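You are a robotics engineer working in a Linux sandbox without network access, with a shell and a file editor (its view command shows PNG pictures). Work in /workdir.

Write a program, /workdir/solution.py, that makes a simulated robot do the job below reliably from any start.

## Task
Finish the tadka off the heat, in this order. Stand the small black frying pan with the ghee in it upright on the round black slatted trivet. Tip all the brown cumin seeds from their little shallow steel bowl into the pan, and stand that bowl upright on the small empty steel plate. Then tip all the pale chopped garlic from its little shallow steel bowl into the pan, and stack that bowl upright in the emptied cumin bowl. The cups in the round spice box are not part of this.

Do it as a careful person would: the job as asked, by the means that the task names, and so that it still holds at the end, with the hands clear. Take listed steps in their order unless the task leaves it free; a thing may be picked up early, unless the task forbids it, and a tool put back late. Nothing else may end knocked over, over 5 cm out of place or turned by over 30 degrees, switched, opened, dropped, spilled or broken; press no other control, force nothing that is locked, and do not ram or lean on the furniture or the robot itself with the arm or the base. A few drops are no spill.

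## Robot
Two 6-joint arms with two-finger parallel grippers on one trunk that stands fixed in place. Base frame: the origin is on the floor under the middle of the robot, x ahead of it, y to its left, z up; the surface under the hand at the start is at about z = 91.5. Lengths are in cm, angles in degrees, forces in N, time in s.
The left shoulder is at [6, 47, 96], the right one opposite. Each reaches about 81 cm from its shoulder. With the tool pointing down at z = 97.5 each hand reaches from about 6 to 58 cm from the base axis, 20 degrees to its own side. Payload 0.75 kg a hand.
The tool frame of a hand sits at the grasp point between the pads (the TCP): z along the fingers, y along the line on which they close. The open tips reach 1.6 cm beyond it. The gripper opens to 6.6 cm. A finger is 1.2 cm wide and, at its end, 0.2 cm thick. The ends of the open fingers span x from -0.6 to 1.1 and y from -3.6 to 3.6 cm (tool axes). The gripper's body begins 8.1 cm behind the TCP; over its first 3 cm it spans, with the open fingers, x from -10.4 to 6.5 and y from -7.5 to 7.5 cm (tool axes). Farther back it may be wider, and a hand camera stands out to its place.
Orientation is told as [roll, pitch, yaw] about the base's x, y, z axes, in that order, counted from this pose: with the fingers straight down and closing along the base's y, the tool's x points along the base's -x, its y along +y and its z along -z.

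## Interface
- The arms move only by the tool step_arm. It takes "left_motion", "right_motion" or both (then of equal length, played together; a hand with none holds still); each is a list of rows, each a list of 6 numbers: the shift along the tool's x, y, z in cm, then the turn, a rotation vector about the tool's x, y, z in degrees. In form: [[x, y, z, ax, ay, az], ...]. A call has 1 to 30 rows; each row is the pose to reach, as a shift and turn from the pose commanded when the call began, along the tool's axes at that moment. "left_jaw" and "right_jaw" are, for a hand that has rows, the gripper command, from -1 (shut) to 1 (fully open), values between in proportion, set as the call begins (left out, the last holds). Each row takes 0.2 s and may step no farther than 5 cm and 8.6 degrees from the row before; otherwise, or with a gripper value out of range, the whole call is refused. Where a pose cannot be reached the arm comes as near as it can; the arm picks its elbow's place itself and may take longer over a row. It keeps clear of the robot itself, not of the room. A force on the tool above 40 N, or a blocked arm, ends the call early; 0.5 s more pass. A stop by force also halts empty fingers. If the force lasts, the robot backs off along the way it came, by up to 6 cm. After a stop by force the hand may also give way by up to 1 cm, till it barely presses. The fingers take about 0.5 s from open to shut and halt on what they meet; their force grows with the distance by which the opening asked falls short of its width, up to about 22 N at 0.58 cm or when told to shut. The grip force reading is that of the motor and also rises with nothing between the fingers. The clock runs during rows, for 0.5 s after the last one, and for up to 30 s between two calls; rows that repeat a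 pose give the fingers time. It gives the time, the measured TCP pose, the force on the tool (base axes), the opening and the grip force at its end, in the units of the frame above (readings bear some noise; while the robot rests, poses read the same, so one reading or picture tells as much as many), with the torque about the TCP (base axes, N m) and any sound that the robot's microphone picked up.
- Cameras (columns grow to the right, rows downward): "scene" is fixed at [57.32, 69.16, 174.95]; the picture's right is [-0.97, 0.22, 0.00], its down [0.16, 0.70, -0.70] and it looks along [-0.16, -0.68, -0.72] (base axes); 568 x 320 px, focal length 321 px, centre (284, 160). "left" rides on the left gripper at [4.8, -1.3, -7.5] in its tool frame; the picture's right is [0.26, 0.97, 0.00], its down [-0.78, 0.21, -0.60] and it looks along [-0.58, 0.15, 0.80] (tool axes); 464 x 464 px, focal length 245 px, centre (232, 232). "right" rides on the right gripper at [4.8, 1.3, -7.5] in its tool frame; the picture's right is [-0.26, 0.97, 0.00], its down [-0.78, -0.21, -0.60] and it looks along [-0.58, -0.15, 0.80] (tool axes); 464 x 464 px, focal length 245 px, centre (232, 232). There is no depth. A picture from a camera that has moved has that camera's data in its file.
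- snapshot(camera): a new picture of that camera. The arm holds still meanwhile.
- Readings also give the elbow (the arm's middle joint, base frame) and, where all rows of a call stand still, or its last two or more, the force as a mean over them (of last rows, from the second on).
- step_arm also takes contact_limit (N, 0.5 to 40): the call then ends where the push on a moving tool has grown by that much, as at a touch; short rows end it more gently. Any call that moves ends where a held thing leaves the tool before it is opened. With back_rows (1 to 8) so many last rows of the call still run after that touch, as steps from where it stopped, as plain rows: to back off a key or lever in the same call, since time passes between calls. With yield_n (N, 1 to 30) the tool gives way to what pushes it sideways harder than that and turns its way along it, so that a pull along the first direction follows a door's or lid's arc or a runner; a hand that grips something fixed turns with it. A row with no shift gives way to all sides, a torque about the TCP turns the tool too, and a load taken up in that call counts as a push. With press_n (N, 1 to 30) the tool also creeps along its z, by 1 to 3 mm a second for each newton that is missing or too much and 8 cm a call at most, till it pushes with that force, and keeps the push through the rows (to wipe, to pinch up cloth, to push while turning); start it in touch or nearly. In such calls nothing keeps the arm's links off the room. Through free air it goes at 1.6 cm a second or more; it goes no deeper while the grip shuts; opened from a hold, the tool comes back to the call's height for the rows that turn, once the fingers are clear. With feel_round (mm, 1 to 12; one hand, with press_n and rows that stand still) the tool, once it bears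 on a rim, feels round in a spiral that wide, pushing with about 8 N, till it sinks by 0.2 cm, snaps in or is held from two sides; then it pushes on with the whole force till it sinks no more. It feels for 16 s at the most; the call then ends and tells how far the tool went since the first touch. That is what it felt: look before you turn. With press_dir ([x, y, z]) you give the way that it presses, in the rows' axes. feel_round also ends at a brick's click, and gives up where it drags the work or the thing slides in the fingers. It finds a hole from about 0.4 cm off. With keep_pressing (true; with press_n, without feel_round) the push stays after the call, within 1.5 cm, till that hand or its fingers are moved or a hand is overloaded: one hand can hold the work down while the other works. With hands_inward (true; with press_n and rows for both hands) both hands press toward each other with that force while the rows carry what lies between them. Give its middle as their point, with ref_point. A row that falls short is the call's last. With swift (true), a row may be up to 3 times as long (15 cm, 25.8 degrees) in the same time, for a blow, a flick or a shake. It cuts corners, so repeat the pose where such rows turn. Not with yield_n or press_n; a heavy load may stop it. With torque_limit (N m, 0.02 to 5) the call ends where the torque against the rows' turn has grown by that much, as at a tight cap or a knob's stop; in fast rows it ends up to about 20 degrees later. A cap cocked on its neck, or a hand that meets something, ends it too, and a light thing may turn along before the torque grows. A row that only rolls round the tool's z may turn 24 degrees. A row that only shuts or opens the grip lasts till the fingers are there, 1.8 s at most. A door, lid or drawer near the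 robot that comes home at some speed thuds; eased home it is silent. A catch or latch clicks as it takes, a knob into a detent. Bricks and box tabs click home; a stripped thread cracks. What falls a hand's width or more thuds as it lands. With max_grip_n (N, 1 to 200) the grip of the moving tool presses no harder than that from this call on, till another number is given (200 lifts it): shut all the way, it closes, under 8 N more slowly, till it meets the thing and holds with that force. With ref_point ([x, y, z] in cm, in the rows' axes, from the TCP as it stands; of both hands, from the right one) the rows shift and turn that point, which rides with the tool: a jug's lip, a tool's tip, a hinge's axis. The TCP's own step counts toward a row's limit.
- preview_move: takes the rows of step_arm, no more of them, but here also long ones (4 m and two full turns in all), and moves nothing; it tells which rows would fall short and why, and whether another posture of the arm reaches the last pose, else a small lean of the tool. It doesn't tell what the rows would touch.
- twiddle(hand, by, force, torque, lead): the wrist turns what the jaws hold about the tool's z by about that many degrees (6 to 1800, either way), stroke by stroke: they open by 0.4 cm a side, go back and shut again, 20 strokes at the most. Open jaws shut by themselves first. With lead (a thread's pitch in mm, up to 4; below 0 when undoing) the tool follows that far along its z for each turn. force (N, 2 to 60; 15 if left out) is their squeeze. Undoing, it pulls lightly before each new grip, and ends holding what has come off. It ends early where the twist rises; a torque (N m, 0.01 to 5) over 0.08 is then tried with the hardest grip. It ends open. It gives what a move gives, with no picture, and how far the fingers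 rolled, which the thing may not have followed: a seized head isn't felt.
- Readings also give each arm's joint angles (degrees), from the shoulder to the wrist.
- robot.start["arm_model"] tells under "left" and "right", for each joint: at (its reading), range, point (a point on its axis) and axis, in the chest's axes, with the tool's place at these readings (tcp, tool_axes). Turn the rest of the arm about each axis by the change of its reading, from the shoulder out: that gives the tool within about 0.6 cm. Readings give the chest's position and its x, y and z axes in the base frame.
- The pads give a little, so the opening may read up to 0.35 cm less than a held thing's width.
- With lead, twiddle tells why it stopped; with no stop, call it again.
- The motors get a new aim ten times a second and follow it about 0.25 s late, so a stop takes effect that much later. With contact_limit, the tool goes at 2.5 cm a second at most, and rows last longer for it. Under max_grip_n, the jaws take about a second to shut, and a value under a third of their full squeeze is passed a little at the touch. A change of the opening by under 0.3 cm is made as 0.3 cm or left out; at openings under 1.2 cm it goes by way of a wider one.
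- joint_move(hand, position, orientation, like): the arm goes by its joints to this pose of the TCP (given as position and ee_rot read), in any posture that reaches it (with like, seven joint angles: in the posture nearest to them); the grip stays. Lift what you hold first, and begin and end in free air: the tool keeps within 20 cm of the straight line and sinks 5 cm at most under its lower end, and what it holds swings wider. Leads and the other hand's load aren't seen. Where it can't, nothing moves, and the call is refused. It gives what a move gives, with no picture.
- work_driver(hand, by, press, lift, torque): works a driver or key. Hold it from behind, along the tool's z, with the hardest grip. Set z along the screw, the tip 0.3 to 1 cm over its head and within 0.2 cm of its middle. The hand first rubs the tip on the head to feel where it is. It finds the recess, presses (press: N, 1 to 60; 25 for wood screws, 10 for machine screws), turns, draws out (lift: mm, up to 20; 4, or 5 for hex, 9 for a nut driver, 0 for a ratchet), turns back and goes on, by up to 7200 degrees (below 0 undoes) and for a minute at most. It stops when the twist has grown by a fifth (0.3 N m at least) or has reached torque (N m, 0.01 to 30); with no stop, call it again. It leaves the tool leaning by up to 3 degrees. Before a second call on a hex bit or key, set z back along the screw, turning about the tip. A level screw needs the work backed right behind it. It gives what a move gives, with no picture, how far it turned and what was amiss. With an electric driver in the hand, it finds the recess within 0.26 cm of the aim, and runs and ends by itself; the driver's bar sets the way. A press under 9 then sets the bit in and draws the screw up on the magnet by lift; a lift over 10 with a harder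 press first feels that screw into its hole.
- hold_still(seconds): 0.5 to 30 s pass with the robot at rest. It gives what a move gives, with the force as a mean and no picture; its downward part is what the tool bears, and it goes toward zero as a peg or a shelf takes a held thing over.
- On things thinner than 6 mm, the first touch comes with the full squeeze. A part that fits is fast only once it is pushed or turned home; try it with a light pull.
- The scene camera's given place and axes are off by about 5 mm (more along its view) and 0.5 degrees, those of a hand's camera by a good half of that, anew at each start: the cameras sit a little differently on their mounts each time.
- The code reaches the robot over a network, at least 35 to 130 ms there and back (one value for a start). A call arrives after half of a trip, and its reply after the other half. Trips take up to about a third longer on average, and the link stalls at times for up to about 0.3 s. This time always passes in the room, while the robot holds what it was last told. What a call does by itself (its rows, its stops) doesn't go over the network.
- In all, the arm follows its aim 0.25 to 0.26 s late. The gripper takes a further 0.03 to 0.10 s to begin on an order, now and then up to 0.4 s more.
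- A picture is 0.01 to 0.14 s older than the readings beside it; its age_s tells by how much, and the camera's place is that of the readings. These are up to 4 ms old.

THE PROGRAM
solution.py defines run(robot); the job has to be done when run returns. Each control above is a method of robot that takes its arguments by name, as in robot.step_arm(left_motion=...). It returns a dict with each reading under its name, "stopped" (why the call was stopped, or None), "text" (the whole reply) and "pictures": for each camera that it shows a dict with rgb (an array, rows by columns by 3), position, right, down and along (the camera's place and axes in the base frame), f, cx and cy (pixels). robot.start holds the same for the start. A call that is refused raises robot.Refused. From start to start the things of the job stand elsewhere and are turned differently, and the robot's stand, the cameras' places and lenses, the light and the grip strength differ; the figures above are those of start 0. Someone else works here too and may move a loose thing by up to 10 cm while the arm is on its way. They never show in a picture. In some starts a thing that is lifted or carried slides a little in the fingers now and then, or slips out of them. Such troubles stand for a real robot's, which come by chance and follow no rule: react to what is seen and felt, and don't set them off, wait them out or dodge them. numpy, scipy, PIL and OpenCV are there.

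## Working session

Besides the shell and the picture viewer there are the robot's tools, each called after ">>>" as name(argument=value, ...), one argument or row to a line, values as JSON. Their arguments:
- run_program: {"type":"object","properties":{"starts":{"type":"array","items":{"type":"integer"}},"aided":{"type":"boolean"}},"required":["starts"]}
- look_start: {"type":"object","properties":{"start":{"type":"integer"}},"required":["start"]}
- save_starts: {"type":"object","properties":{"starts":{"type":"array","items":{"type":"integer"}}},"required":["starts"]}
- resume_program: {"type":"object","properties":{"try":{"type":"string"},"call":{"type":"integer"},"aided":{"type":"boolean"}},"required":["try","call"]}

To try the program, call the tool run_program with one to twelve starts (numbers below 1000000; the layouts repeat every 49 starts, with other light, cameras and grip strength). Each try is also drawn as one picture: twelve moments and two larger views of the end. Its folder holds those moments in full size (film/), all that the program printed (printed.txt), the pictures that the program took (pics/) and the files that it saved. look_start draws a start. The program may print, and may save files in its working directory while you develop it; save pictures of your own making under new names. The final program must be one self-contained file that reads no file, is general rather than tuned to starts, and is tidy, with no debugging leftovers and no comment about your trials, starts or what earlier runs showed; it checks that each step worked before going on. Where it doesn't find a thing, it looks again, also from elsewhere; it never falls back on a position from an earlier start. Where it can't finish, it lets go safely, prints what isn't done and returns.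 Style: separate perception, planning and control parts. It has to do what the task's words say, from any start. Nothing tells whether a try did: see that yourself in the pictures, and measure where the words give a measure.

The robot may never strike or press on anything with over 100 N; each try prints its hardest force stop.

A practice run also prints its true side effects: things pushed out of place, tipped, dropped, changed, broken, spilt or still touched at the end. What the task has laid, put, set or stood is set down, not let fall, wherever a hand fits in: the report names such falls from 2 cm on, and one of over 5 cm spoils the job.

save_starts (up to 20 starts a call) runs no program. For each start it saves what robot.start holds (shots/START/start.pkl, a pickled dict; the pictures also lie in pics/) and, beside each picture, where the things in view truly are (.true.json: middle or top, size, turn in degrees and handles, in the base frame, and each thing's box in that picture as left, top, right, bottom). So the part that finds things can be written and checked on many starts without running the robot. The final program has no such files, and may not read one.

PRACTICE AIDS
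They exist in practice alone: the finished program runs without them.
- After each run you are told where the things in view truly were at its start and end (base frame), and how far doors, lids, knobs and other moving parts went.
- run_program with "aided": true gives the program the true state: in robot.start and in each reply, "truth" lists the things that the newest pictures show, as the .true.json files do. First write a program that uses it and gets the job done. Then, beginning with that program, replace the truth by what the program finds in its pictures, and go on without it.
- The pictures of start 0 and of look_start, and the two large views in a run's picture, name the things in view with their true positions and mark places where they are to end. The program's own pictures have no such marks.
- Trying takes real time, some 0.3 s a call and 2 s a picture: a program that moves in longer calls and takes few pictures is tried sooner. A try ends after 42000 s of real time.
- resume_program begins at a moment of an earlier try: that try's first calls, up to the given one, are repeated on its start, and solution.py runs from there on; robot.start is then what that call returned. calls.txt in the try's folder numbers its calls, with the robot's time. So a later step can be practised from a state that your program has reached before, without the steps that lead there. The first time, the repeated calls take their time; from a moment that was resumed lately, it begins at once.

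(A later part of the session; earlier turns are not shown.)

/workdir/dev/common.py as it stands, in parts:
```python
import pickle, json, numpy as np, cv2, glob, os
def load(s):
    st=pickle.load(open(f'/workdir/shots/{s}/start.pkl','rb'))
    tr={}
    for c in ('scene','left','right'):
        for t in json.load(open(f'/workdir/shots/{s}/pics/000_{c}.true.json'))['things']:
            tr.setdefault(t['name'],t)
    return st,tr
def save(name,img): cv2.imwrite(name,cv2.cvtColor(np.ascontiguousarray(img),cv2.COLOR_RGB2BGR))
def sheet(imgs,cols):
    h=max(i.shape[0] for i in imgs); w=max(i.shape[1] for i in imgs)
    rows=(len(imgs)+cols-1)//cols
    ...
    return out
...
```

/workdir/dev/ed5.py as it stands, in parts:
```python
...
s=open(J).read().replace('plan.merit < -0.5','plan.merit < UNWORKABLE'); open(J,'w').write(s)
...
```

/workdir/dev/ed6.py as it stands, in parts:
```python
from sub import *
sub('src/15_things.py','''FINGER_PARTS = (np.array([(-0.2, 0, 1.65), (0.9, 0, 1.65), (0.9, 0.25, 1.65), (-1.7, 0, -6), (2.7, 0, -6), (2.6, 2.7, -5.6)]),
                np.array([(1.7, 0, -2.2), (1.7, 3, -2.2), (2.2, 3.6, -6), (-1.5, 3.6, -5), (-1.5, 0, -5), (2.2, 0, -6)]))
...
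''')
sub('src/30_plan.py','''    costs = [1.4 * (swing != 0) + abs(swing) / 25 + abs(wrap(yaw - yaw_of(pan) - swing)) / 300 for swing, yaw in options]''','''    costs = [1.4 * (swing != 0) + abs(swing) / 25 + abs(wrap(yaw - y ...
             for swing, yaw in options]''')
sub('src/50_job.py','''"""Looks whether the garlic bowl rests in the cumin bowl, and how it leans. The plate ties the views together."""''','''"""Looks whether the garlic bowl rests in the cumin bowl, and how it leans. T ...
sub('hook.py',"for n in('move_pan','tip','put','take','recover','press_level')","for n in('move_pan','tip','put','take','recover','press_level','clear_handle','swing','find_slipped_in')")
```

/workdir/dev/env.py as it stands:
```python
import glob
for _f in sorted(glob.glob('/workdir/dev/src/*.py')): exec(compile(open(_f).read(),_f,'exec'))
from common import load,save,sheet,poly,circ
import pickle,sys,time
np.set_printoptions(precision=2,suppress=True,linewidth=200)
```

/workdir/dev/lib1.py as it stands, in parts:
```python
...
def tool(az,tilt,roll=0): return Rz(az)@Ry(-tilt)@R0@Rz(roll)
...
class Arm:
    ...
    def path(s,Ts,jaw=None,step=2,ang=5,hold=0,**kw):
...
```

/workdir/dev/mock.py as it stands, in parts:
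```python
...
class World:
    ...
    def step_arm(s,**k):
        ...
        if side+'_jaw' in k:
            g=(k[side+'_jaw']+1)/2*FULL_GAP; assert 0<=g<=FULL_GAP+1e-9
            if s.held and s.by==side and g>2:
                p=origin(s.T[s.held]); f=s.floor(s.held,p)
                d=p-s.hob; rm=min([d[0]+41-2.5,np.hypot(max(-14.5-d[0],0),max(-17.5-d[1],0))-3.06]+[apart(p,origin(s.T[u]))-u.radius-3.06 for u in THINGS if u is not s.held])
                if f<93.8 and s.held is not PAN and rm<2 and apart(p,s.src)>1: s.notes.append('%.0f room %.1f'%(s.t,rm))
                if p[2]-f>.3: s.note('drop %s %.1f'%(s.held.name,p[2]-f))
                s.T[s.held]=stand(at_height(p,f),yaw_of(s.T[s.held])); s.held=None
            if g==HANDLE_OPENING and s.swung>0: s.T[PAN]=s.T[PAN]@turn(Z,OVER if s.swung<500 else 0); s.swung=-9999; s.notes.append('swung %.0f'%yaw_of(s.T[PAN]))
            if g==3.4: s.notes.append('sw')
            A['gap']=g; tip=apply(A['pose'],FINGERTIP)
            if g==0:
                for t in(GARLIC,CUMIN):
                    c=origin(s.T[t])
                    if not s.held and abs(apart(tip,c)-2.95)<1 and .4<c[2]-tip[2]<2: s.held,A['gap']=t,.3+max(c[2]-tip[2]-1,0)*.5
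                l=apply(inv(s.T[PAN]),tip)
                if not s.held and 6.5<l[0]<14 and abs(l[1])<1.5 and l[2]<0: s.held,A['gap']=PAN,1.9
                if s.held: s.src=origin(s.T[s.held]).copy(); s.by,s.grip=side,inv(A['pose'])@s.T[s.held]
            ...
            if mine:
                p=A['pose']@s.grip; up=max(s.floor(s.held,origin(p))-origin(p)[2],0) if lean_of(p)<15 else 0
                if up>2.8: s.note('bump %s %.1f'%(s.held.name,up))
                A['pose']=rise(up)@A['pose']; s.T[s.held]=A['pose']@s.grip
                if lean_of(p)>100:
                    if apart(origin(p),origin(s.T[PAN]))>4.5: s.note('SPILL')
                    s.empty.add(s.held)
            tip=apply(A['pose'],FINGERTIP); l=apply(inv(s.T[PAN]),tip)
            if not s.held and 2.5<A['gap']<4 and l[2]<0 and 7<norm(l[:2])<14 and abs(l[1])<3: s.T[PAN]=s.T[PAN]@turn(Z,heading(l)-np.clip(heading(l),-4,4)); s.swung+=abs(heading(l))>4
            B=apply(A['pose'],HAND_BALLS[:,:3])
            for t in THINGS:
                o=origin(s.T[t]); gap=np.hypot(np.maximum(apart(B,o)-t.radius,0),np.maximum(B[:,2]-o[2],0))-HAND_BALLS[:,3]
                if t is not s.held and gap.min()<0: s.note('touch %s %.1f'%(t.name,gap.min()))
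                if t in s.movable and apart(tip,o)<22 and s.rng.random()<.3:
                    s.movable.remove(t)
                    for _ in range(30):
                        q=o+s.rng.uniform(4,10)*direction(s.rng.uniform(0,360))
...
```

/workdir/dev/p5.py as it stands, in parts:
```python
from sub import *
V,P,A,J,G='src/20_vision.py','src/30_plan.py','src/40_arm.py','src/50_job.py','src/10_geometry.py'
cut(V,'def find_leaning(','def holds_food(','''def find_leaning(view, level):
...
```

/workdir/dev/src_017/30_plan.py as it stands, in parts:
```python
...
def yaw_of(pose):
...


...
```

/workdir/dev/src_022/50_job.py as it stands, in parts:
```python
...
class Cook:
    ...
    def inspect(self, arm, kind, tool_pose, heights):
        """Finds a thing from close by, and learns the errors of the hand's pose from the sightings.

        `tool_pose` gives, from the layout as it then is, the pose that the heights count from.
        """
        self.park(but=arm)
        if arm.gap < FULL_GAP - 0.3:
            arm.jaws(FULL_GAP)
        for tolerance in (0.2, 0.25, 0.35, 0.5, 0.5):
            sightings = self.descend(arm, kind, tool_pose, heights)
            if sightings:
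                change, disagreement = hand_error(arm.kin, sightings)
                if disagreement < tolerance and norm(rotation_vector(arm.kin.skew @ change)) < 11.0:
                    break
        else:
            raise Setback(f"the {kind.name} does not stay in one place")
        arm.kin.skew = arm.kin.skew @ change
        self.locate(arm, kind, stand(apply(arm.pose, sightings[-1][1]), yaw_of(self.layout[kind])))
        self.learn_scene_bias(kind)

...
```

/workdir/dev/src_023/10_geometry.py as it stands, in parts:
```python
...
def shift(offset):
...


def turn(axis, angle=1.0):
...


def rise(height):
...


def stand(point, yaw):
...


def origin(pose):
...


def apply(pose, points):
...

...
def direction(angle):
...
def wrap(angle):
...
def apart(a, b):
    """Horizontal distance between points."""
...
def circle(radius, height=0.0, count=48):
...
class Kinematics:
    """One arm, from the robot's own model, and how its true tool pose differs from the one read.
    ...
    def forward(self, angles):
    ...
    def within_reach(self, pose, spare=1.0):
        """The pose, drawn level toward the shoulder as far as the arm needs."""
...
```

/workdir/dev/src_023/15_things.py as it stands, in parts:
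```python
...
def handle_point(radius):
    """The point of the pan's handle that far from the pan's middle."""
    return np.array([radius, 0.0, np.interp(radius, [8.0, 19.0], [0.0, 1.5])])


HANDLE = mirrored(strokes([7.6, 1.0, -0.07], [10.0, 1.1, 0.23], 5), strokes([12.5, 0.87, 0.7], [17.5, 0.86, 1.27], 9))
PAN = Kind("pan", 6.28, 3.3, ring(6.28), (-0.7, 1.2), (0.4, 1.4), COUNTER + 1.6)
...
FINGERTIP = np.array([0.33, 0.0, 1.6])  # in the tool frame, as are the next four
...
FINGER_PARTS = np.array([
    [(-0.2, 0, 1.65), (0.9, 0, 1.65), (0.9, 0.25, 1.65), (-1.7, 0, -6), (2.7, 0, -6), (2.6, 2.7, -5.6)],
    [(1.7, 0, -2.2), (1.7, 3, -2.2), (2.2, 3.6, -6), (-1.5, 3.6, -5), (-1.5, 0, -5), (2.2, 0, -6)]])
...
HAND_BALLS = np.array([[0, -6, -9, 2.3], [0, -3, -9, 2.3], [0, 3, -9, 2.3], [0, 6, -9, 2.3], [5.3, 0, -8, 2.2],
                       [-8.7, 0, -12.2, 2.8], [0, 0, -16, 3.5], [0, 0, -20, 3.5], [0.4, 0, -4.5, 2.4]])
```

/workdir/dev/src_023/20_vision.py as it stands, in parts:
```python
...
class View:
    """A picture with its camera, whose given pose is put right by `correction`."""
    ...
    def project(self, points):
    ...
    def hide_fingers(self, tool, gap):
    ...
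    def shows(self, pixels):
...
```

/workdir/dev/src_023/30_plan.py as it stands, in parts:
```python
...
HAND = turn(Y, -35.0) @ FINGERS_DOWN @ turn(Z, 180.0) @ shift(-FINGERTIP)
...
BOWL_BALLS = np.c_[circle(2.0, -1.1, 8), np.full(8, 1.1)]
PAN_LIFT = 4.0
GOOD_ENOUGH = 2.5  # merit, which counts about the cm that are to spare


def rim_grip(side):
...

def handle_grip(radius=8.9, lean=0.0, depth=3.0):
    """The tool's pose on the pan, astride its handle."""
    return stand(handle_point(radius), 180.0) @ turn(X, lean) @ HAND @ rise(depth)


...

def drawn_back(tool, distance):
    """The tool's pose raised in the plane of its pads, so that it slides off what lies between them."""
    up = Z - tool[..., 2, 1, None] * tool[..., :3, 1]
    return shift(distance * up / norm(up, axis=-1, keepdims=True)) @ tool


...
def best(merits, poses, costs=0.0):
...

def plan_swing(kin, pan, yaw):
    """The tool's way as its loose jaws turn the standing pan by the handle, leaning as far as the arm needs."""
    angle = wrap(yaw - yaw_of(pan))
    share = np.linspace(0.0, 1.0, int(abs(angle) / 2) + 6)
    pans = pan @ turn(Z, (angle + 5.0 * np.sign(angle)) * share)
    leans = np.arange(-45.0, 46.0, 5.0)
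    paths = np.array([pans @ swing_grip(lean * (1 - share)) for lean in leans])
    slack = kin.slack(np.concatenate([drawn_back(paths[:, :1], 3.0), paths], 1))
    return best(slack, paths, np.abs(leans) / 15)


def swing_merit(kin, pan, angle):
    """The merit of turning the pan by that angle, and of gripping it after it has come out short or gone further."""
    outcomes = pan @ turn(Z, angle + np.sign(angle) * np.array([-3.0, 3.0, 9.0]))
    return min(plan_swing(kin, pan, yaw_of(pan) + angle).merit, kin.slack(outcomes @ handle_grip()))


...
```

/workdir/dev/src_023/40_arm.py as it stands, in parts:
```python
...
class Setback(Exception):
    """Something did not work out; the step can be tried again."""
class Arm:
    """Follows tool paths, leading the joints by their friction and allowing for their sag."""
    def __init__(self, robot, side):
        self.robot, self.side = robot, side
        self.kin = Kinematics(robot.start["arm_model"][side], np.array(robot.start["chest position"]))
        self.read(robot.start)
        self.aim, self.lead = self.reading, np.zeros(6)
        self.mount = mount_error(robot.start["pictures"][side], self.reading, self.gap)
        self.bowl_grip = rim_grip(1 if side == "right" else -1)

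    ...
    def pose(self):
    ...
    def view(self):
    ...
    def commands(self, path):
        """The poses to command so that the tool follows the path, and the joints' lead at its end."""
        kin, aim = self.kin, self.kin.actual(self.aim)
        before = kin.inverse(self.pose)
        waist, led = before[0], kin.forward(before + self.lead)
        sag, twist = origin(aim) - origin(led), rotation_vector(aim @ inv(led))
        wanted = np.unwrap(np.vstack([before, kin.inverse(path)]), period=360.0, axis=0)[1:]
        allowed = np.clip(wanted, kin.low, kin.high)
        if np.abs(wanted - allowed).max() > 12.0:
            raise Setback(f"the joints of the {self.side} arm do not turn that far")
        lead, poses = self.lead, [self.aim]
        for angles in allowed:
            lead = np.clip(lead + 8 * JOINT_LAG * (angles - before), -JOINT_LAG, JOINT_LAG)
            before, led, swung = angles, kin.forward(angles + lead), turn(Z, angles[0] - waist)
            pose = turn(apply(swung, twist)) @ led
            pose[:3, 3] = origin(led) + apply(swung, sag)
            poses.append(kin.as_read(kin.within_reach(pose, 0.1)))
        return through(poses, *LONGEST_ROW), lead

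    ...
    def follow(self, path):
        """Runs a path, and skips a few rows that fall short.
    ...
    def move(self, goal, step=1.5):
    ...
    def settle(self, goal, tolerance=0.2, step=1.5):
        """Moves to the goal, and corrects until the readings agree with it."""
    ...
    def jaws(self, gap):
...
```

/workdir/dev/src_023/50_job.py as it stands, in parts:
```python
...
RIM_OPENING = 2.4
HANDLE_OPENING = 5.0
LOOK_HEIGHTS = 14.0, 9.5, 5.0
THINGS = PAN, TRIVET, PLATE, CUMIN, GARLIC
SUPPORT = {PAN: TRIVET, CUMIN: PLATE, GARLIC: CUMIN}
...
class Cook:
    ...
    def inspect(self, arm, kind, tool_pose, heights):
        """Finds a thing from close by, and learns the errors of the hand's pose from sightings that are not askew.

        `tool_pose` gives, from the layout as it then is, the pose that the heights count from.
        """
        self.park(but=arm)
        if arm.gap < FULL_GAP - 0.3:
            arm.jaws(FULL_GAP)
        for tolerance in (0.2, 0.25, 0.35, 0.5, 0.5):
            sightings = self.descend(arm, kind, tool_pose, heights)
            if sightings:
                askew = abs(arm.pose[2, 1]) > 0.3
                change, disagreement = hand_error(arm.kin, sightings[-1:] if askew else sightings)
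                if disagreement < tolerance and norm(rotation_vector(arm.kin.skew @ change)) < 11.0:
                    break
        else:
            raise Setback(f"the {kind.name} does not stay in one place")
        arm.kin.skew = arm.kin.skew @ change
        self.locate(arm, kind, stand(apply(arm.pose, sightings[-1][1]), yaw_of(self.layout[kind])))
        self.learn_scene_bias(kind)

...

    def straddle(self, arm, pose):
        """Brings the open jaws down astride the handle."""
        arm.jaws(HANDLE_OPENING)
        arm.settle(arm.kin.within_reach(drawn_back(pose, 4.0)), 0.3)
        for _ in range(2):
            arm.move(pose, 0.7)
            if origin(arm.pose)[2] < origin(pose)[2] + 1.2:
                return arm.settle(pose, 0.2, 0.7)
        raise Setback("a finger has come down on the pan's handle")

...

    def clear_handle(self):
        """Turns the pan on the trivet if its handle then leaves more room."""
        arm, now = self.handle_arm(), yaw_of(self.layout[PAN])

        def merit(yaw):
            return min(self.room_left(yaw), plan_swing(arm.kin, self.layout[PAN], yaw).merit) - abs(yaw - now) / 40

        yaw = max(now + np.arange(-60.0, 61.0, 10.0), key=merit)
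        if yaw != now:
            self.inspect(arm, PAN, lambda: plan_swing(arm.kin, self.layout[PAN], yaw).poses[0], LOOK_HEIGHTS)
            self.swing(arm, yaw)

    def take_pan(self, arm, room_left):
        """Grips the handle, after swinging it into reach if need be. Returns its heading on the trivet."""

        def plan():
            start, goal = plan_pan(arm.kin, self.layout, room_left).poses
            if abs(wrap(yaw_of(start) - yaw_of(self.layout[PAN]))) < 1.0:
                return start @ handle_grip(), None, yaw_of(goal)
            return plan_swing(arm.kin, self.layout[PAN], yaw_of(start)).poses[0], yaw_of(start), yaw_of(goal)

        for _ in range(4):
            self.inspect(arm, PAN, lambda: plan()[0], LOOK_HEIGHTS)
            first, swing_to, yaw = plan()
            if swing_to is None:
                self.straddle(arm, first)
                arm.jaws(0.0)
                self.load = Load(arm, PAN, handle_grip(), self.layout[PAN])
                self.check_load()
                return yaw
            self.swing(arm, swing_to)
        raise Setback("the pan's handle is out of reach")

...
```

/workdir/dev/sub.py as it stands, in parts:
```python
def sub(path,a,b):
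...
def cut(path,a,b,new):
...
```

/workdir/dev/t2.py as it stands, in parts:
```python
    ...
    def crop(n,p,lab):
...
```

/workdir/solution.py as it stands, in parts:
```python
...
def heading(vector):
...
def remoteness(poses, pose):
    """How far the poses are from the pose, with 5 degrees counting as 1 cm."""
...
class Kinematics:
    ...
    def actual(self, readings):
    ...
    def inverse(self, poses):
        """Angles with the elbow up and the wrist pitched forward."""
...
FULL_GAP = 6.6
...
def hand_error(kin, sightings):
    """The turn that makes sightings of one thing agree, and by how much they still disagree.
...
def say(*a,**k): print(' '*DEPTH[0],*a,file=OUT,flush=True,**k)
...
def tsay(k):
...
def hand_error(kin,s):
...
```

View /workdir/runs/024_start24/film.png

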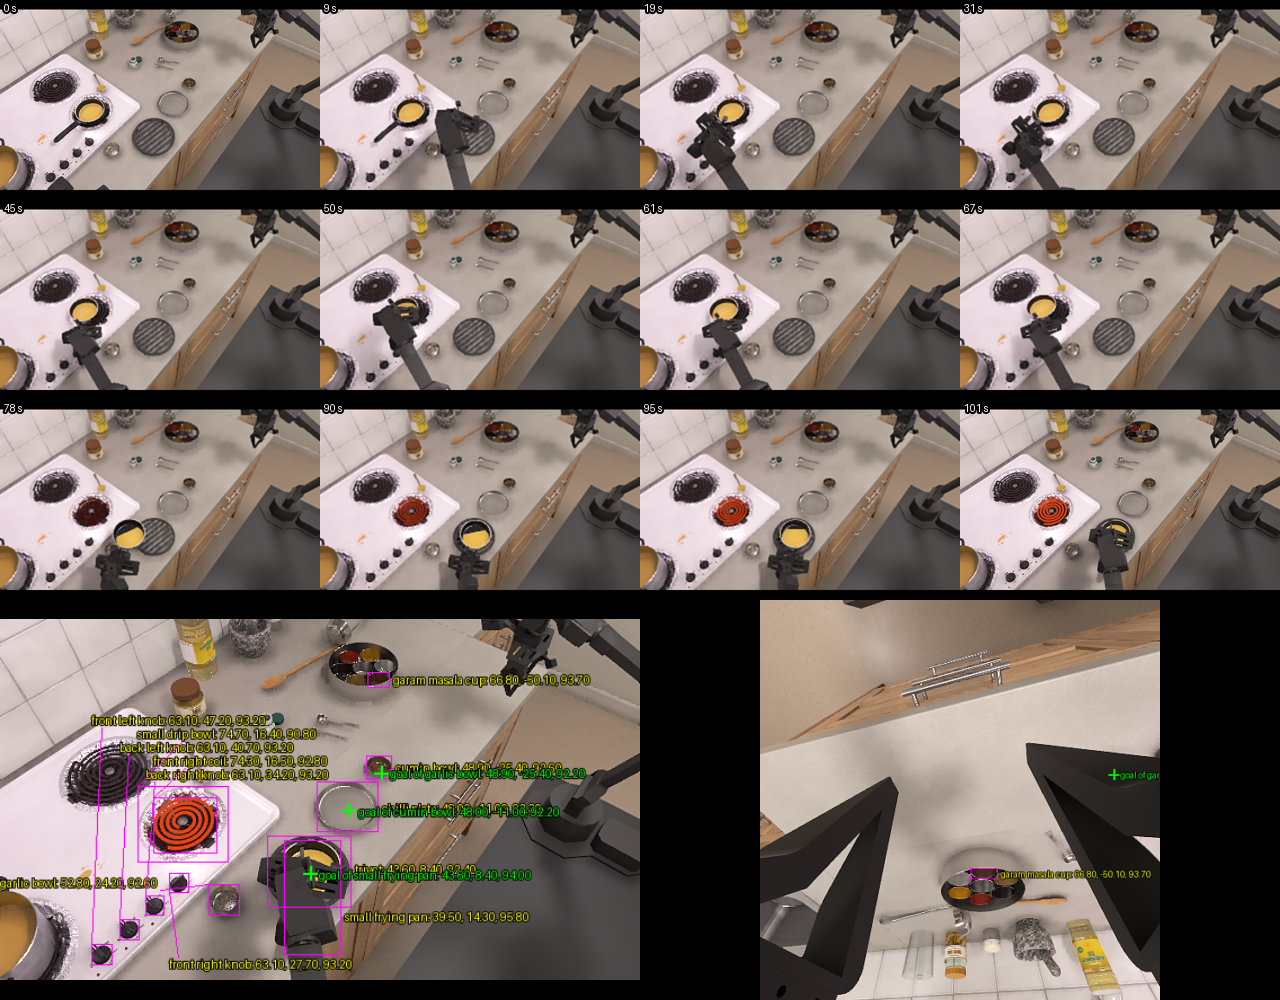

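```bash
cd /workdir; ls runs/024_start24/film | tr '\n' ' '; cd dev; python - <<'E'
from env import *
st,tr=load(24)
for k in ('front right knob','small frying pan'): print({a:b for a,b in tr[k].items() if a!='box'})
import json
from PIL import Image
fs=sorted(glob.glob('../runs/024_start24/film/*'))
ims=[Image.open(f).convert('RGB') for f in fs[2:6]]; print(ims[0].size)
w,h=ims[0].size; out=Image.new('RGB',(1200,1000))
for i,im in enumerate(ims): out.paste(im.crop((int(w*.12),int(h*.45),int(w*.45),int(h*.94))).resize((600,500),Image.LANCZOS),(i%2*600,i//2*500))
out.save('a.png')
E
sed -n 18,40p ../runs/024_start24/calls.txt | tr '\n' ';'
```

```text
00_0s.png 01_9s.png 02_19s.png 03_31s.png 04_45s.png 05_50s.png 06_61s.png 07_67s.png 08_78s.png 09_90s.png 10_95s.png 11_101s.png 9:- pan handle = box 1.93 wide x 0.85; only a deep grip (3cm) with upright pads (lean about handle <8deg) holds; leaned grips roll it. handle z~96.5 at r=9.5. Not reachable upright for most starts -> first swing the handle toward the shoulder with the open jaws. knobs top 94.5 (lift >=3cm, never tou
{'name': 'front right knob', 'centre': [63.1, 27.7, 93.2], 'handles': [[63.1, 27.7, 94.0]], 'moves': 'turns', 'axis': [0.0, 0.0, -1.0], 'pivot': [63.1, 27.7, 92.2], 'now': 0.0, 'shut_open': [0.0, 180.0]}
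{'name': 'small frying pan', 'centre': [72.2, 24.3, 95.7], 'size': [26.0, 12.7, 5.0], 'yaw': 96.0, 'tilt': 0, 'foot_top_z': [93.1, 98.2], 'handles': [[71.5, 31.7, 97.2]]}
(640, 400)
18 28.2 s step_arm;19 29.2 s step_arm;20 30.2 s step_arm;21 31.2 s step_arm;22 32.5 s step_arm;23 38.9 s step_arm;24 40.2 s step_arm;25 41.8 s step_arm;26 43.2 s step_arm;27 44.6 s step_arm;28 46.4 s step_arm;29 47.8 s step_arm;30 50.2 s step_arm;31 50.3 s snapshot;32 52.0 s step_arm;33 52.1 s snapshot;34 54.0 s step_arm;35 54.1 s snapshot;36 56.0 s step_arm;37 57.0 s step_arm;38 58.8 s step_arm;39 59.6 s step_arm;40 60.4 s step_arm;
```

View /workdir/dev/a.png

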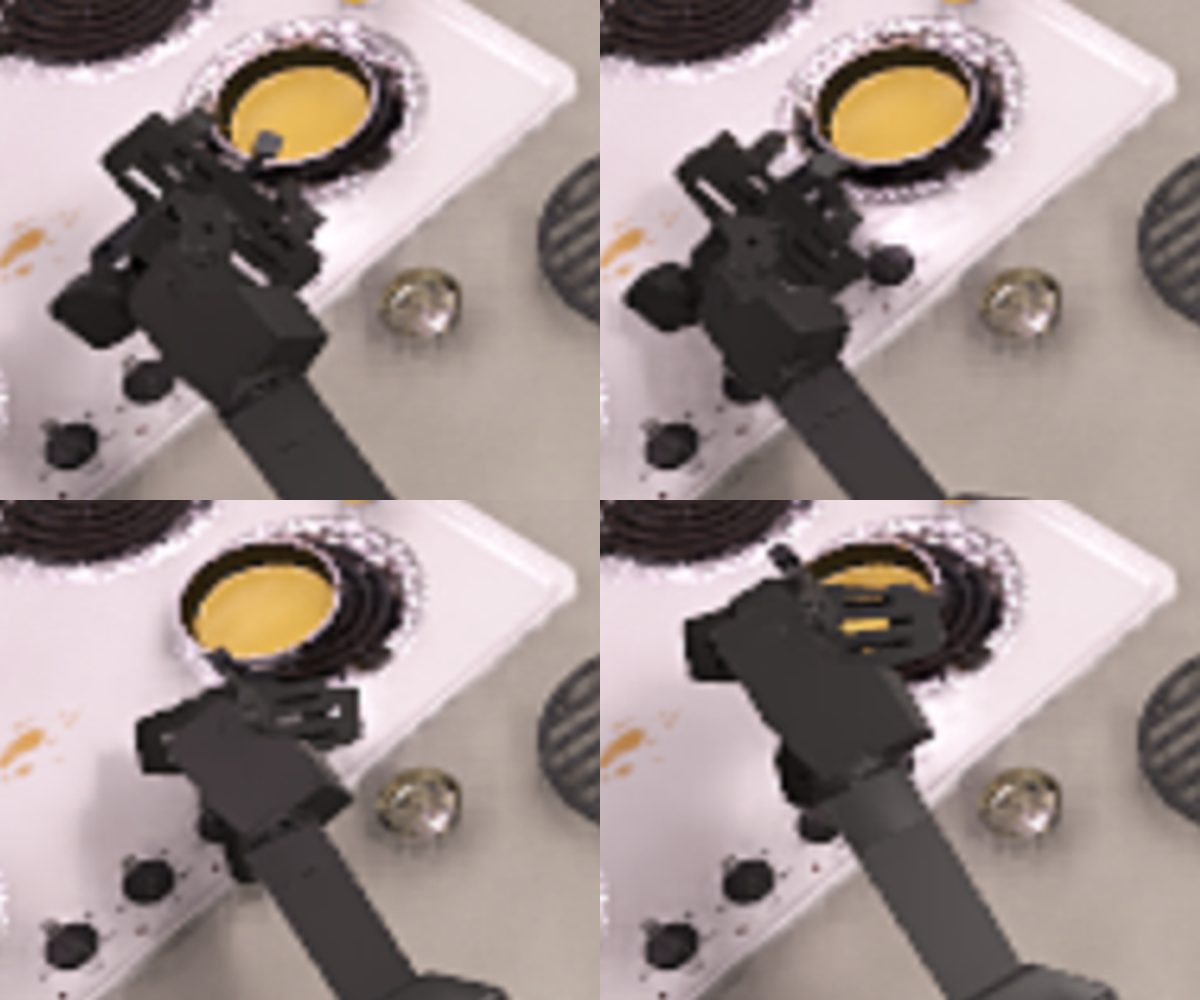

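```bash
cd /workdir/dev
cat > ed.py <<'E'
from sub import *
cut('src/30_plan.py','def handle_grip(','def drawn_back(','''def handle_grip(radius=8.9):
    """The tool's pose on the pan, astride its handle."""
    return stand(handle_point(radius), 180.0) @ HAND @ rise(3.0)


def swing_grip(slant, lean):
    """The tool's pose with loose jaws round the handle. To reach further it slants across it, further out, and leans."""
    return stand(handle_point(9.3 + abs(slant) / 7), 180.0 + slant) @ turn(X, lean) @ HAND @ rise(2.2)


''')
cut('src/30_plan.py','def plan_swing(','def swing_merit(','''def plan_swing(kin, pan, yaw):
    """The tool's way as its loose jaws turn the standing pan by the handle. It ends upright and in line with it."""
    angle = wrap(yaw - yaw_of(pan))
    share = np.linspace(0.0, 1.0, int(abs(angle) / 2) + 6)
    pans = pan @ turn(Z, (angle + SWING_PLAY * np.sign(angle)) * share)
    efforts = np.arange(-60.0, 61.0, 4.0)
    slants = np.clip(efforts, -MOST_SLANT, MOST_SLANT)
    paths = pans @ swing_grip(np.outer(slants, 1 - share), np.outer(efforts - slants, 1 - share))
    slack = kin.slack(np.concatenate([drawn_back(paths[:, :1], 3.0), paths], 1))
    return best(slack + 1.0, paths, np.abs(efforts) / 20)


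''')
sub('src/30_plan.py','''PAN_LIFT = 4.0
''','''PAN_LIFT = 4.0
SWING_PLAY = 8.0  # by how much the pan lags behind the loose jaws that turn it
MOST_SLANT = 24.0
''')
sub('src/15_things.py','''    return np.array([radius, 0.0, np.interp(radius, [8.0, 19.0], [0.0, 1.5])])''','''    return np.multiply.outer(radius, X) + np.multiply.outer(np.interp(radius, [8.0, 19.0], [0.0, 1.5]), Z)''')
E
python ed.py; cat > t7.py <<'E'
from env import *
k=Kinematics(load(0)[0]['arm_model']['left'],np.array([0,0,96.]))
def pts(gap):
    P=[]
    for part in FINGER_PARTS:
        for a in part:
            for b in part: P+=list(np.linspace(a,b,9))
    P=np.array(P)+gap/2*Y; return np.vstack([P,P*[1,-1,1]])
def rep(path,pan,g0,g1):
    c=origin(pan); kn=c+np.array([[-9.8,10,0],[-9.8,16.5,0],[-9.8,23,0]])
    def d(P,r=0): return (np.hypot(np.maximum(apart(P[...,None,:],kn)-2.1,0),np.maximum(P[...,None,2]-94.5,0)).min(-1)-r).min()
    F0=apply(path[0],pts(g0)); F=apply(path,pts(g1)); B=apply(path,HAND_BALLS[:,:3])
    tips=apply(path[0],FINGERTIP+np.outer([1,-1],Y)*g1/2)[:,2].max(); r=apart(origin(path[0]),c)
    return 'lean %2.0f | hob %.1f | finger-knob %.1f body-knob %.1f | catch %.1f | rim %.1f | slack %.1f'%(np.degrees(np.arcsin(abs(path[0][2,1]))),F0[:,2].min()-92.9,min(d(F0),d(F)),d(B,HAND_BALLS[:,3]),96.4+handle_point(r)[2]+.42-tips,apart(F0[F0[:,2]<96.6],c).min()-6.5,k.slack(path))
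for P,y0,y1,lean in (([72.9,17.7],96,136,40),([72.9,17.7],89,137,45),([73.6,18.5],92,138,45),([68,13],96,124,25),([63,8],96,112,15),([73.2,18.1],154,138,-15)):
    pan=stand([*P,PAN.top],y0); sh=np.linspace(0,1,26); a=y1-y0
    old=pan@turn(Z,(a+5*np.sign(a))*sh)@stand(handle_point(9.3),180.)@turn(X,lean*(1-sh))@HAND@rise(2.4)
    print(P,y0,'old',rep(old,pan,5,3.4)); print('   new',rep(plan_swing(k,pan,y1).poses,pan,6.6,4.6))
E
python t7.py
```

```text
[72.9, 17.7] 96 old lean 40 | hob 0.3 | finger-knob 0.7 body-knob 1.1 | catch 0.8 | rim 1.0 | slack 2.7
   new lean 20 | hob 1.0 | finger-knob 1.3 body-knob 3.0 | catch 1.3 | rim 3.6 | slack 1.6
[72.9, 17.7] 89 old lean 45 | hob 0.3 | finger-knob 1.0 body-knob 0.2 | catch 0.6 | rim 1.0 | slack 1.7
   new lean 32 | hob 0.6 | finger-knob 1.3 body-knob 2.8 | catch 0.7 | rim 3.8 | slack 2.2
[73.6, 18.5] 92 old lean 45 | hob 0.3 | finger-knob 0.8 body-knob 0.2 | catch 0.6 | rim 1.0 | slack 2.1
   new lean 28 | hob 0.7 | finger-knob 1.2 body-knob 3.0 | catch 0.9 | rim 3.7 | slack 1.6
[68, 13] 96 old lean 25 | hob 0.5 | finger-knob 1.6 body-knob 2.8 | catch 1.5 | rim 1.1 | slack 2.7
   new lean  8 | hob 1.6 | finger-knob 1.7 body-knob 2.9 | catch 1.9 | rim 3.5 | slack 2.8
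[63, 8] 96 old lean 15 | hob 0.8 | finger-knob 2.5 body-knob 3.3 | catch 1.9 | rim 1.2 | slack 3.3
   new lean  0 | hob 1.8 | finger-knob 2.2 body-knob 3.3 | catch 2.2 | rim 2.6 | slack 2.3
[73.2, 18.1] 154 old lean 15 | hob 0.8 | finger-knob 1.9 body-knob 2.8 | catch 1.9 | rim 1.2 | slack 1.0
   new lean  0 | hob 1.7 | finger-knob 1.7 body-knob 2.9 | catch 2.2 | rim 2.3 | slack 2.0
```

```bash
cd /workdir/dev; cat >> t7.py <<'E'
st=load(24)[0]; home=k.forward(k.home)
def vis(tool,pan):
    p=dict(st['pictures']['left']); v=View(p,tool@inv(home)); v.hide_fingers(tool,6.6)
    return '%3.0f/%3.0f'%(100*v.shows(v.project(apply(pan,circle(6.28)))).mean(),100*v.shows(v.project(apply(pan,HANDLE[:,0]))).mean())
print()
for name,rf in (('lin7',lambda s:9.3+abs(s)/7),('quad3',lambda s:9.0+3.5*(s/24)**2),('quad5',lambda s:9.0+5*(s/24)**2),('lin12',lambda s:9.0+abs(s)/12)):
  def swing_grip(slant,lean): return stand(handle_point(rf(slant)),180.+slant)@turn(X,lean)@HAND@rise(2.2)
  for P,y0,y1 in (([72.9,17.7],96,136),([72.9,17.7],91,137),([68,13],96,124)):
    pan=stand([*P,PAN.top],y0); path=plan_swing(k,pan,y1).poses; back=shift(-(rf(24)-9)*direction(y0))
    print(name,P[0],y0,rep(path,pan,6.6,4.6),'|',*[vis(k.within_reach(drawn_back(path[0],h)),pan) for h in (14,9.5,5)],'|',*[vis(k.within_reach(back@drawn_back(path[0],h)),pan) for h in (14,9.5,5)])
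E
python t7.py | tail -12
```

```text
lin7 72.9 96 lean 20 | hob 1.0 | finger-knob 1.3 body-knob 3.0 | catch 1.3 | rim 3.6 | slack 1.6 | 100/100  81/100  44/100 | 100/100  98/100  71/100
lin7 72.9 91 lean 28 | hob 0.7 | finger-knob 1.3 body-knob 3.0 | catch 0.9 | rim 3.7 | slack 1.9 | 100/100  75/100  42/100 |  98/100  96/100  56/100
lin7 68 96 lean  8 | hob 1.6 | finger-knob 1.7 body-knob 2.9 | catch 1.9 | rim 3.5 | slack 2.8 | 100/100  94/100  60/100 | 100/100 100/100  77/100
quad3 72.9 96 lean 20 | hob 1.0 | finger-knob 1.3 body-knob 3.0 | catch 1.3 | rim 3.6 | slack 1.6 | 100/100  81/100  44/100 | 100/100  98/100  71/100
quad3 72.9 91 lean 28 | hob 0.7 | finger-knob 1.3 body-knob 3.0 | catch 0.9 | rim 3.7 | slack 1.9 | 100/100  75/100  42/100 |  98/100  96/100  56/100
quad3 68 96 lean  8 | hob 1.6 | finger-knob 1.7 body-knob 2.9 | catch 1.9 | rim 3.5 | slack 2.8 | 100/100  94/100  60/100 | 100/100 100/100  77/100
quad5 72.9 96 lean 20 | hob 1.0 | finger-knob 1.3 body-knob 3.0 | catch 1.3 | rim 3.6 | slack 1.6 | 100/100  81/100  44/100 | 100/100  96/100  77/100
quad5 72.9 91 lean 28 | hob 0.7 | finger-knob 1.3 body-knob 3.0 | catch 0.9 | rim 3.7 | slack 1.9 | 100/100  75/100  42/100 |  94/100  94/100  77/100
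quad5 68 96 lean  8 | hob 1.6 | finger-knob 1.7 body-knob 2.9 | catch 1.9 | rim 3.5 | slack 2.8 | 100/100  94/100  60/100 | 100/ 93 100/100  81/100
lin12 72.9 96 lean 20 | hob 1.0 | finger-knob 1.3 body-knob 3.0 | catch 1.3 | rim 3.6 | slack 1.6 | 100/100  81/100  44/100 | 100/100 100/100  54/100
lin12 72.9 91 lean 28 | hob 0.7 | finger-knob 1.3 body-knob 3.0 | catch 0.9 | rim 3.7 | slack 1.9 | 100/100  75/100  42/100 | 100/100 100/100  50/100
lin12 68 96 lean  8 | hob 1.6 | finger-knob 1.7 body-knob 2.9 | catch 1.9 | rim 3.5 | slack 2.8 | 100/100  94/100  60/100 | 100/100 100/100  71/100
```

```bash
cd /workdir/dev; sed -i 's/^  for P,y0,y1 in ((\[72.9,17.7\],96,136),(\[72.9,17.7\],91/  import env; env.swing_grip=swing_grip\n&/' t7.py; python t7.py | tail -9
```

```text
quad3 72.9 96 lean 20 | hob 1.0 | finger-knob 1.9 body-knob 2.9 | catch 1.3 | rim 3.4 | slack 1.5 | 100/100  83/100  44/100 | 100/100  98/100  71/100
quad3 72.9 91 lean 28 | hob 0.7 | finger-knob 1.6 body-knob 2.9 | catch 0.9 | rim 3.5 | slack 1.8 | 100/100  77/100  42/100 |  98/100  96/100  56/100
quad3 68 96 lean  8 | hob 1.5 | finger-knob 2.3 body-knob 2.9 | catch 1.9 | rim 3.3 | slack 2.7 | 100/100  98/100  62/100 | 100/100 100/100  77/100
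quad5 72.9 96 lean 20 | hob 1.2 | finger-knob 1.7 body-knob 2.9 | catch 1.3 | rim 4.9 | slack 1.8 | 100/100  75/100  38/100 | 100/100  98/100  73/100
quad5 72.9 91 lean 28 | hob 0.9 | finger-knob 1.7 body-knob 2.9 | catch 0.9 | rim 5.0 | slack 2.0 | 100/100  69/100  38/100 |  98/100  96/100  58/100
quad5 68 96 lean  4 | hob 1.9 | finger-knob 2.1 body-knob 2.9 | catch 2.1 | rim 4.8 | slack 2.3 | 100/100  77/100  58/100 | 100/ 71 100/ 96  77/100
lin12 72.9 96 lean 24 | hob 0.6 | finger-knob 1.7 body-knob 2.9 | catch 1.1 | rim 2.0 | slack 2.0 | 100/100 100/100  48/100 |  98/100  96/100  60/100
lin12 72.9 91 lean 28 | hob 0.5 | finger-knob 1.3 body-knob 2.9 | catch 0.9 | rim 2.0 | slack 1.6 | 100/100  90/100  48/100 |  98/100  96/100  54/100
lin12 68 96 lean  8 | hob 1.3 | finger-knob 2.1 body-knob 2.9 | catch 1.9 | rim 1.9 | slack 2.3 | 100/100 100/100  69/100 | 100/100 100/100  75/100
```

```bash
cd /workdir/dev; cat > ed.py <<'E'
from sub import *
cut('src/30_plan.py','def swing_grip(','def drawn_back(','''def swing_grip(slant, lean):
    """The tool's pose with loose jaws round the handle. For more reach it slants across it, further out, and leans."""
    radius = 9.0 + 4.0 * (slant / MOST_SLANT) ** 2
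    return stand(handle_point(radius), 180.0 + slant) @ turn(X, lean) @ HAND @ rise(2.2)


def by_the_rim(pan, tool):
    """The tool's pose slid along the handle to the pan's rim, where its camera sees both."""
    return shift((8.3 - apply(inv(pan), origin(tool))[0]) * pan[:3, 0]) @ tool


''')
sub('src/40_arm.py','''        wanted = np.unwrap(''','''        sag[2] = max(sag[2], -1.0)  # a tool that stays well above its command rests on something
        wanted = np.unwrap(''')
sub('src/50_job.py','''                askew = abs(arm.pose[2, 1]) > 0.3
                change, disagreement = hand_error(arm.kin, sightings[-1:] if askew else sightings)
''','''                change, disagreement = hand_error(arm.kin, sightings)
''')
sub('src/50_job.py','''and learns the errors of the hand's pose from sightings that are not askew.
''','''and learns the errors of the hand's pose from the sightings.
''')
cut('src/50_job.py','    def straddle(','    def clear_handle(','''    def inspect_pan(self, arm, tool_pose):
        self.inspect(arm, PAN, lambda: by_the_rim(self.layout[PAN], tool_pose()), LOOK_HEIGHTS)

    def straddle(self, arm, pose):
        """Brings the open jaws down astride the handle."""
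        arm.settle(arm.kin.within_reach(drawn_back(pose, 4.0)), 0.3)
        for _ in range(2):
            arm.move(pose, 0.7)
            if origin(arm.pose)[2] < origin(pose)[2] + 1.2:
                return arm.settle(pose, 0.2, 0.7)
        arm.move(arm.kin.within_reach(drawn_back(pose, 6.0)))
        raise Setback("a finger has come down on the pan's handle")

    def swing(self, arm, yaw):
        """Turns the standing pan by its handle."""
        path = plan_swing(arm.kin, self.layout[PAN], yaw).poses
        self.straddle(arm, path[0])
        try:
            arm.jaws(SWING_OPENING)
            arm.follow(path)
            self.layout[PAN] = stand(origin(self.layout[PAN]), yaw)
        finally:
            arm.jaws(FULL_GAP)
            arm.move(arm.kin.within_reach(drawn_back(arm.pose, 6.0)), 1.0)

''')
sub('src/50_job.py','''            self.inspect(arm, PAN, lambda: plan_swing(arm.kin, self.layout[PAN], yaw).poses[0], LOOK_HEIGHTS)
''','''            self.inspect_pan(arm, lambda: plan_swing(arm.kin, self.layout[PAN], yaw).poses[0])
''')
sub('src/50_job.py','''            self.inspect(arm, PAN, lambda: plan()[0], LOOK_HEIGHTS)
''','''            self.inspect_pan(arm, lambda: plan()[0])
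''')
sub('src/50_job.py','''                self.straddle(arm, first)
''','''                arm.jaws(HANDLE_OPENING)
                self.straddle(arm, first)
''')
sub('src/50_job.py','''HANDLE_OPENING = 5.0
''','''HANDLE_OPENING = 5.0
SWING_OPENING = 4.6
''')
sub('mock.py',"if not s.held and 2.5<A['gap']<4 and l[2]<0 and 7<norm(l[:2])<14 and abs(l[1])<3: s.T[PAN]=s.T[PAN]@turn(Z,heading(l)-np.clip(heading(l),-4,4)); s.swung+=abs(heading(l))>4","if not s.held and abs(A['gap']-4.6)<.1 and l[2]<0 and 7<norm(l[:2])<14 and abs(l[1])<3: s.T[PAN]=s.T[PAN]@turn(Z,heading(l)-np.clip(heading(l),-8,8)); s.swung+=abs(heading(l))>8")
sub('mock.py',"if g==HANDLE_OPENING and s.swung>0","if g>6 and s.swung>0")
sub('mock.py',"if g==3.4: s.notes","if abs(g-4.6)<.1: s.notes")
E
python ed.py; grep -n "handle_grip(6" src/*.py; python names.py; python t3.py | sed 's/ | /\n/' | cut -d' ' -f2- | sort | uniq -c; for o in 0 20; do (echo "OVER $o: $(OVER=$o python mock.py '[24,0,3]' 0 | tr '\n' '#')") & done; wait
cat > pantest.py <<'E'
_cm=Arm.commands; MN=[9]
def cm(s,path):
    z=(origin(s.kin.actual(s.aim))-origin(s.kin.forward(s.kin.inverse(s.pose)+s.lead)))[2]
    if z<min(MN[0],-.5): MN[0]=z; say('sag %.1f'%z)
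    return _cm(s,path)
Arm.commands=cm
_st=Cook.straddle
def st(s,arm,pose):
    _st(s,arm,pose); v=arm.view(); say('straddled #%d'%v.no,origin(arm.pose)-origin(pose),'lean %.0f'%np.degrees(np.arcsin(pose[2,1])),'remote %.1f'%remoteness(arm.aim,arm.reading),tsay(PAN))
Cook.straddle=st
_sl=Cook.steps_left
Cook.steps_left=lambda s:[] if PAN in s.placed else _sl(s)
Cook.park=(lambda f:lambda s,but=None:None if PAN in s.placed else f(s,but))(Cook.park)
E
./build.sh; cat pantest.py >> ../solution.py
```

```text
src/50_job.py:385:        self.confirm_placed(arm, PAN, rise(11.0) @ self.layout[PAN] @ handle_grip(6.0))
undefined set() | unused {'time', '__getattr__', '_'} | bad attrs set()
      7 [63.  8.] m2.5 sw16 lean0 m2.5
      1 [63. 13.] m0.7 sw0 
      1 [63. 13.] m0.9 sw0 
      1 [63. 13.] m1.0 sw0 
      7 [63. 18.] m2.0 sw0 
      2 [63. 28.] m2.5 sw0 
      1 [68. 13.] m2.2 sw24 lean-4 m2.3
     14 [68. 13.] m2.5 sw28 lean-8 m2.5
      1 [68. 18.] m2.4 sw20 lean-4 m2.5
      1 [73. 18.] m2.2 sw40 lean-20 m2.4
      1 [73. 18.] m2.2 sw40 lean-20 m2.5
      3 [73. 18.] m2.3 sw40 lean-20 m2.5
OVER 0: 24 ok 345s sw; swung 135 #0 ok 262s sw; swung 124 #3 ok 253s sw; swung 111 #
OVER 20: 24 ok 355s sw; swung 155; sw #0 ok 264s sw; swung 144 #3 ok 253s sw; swung 131 #
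```

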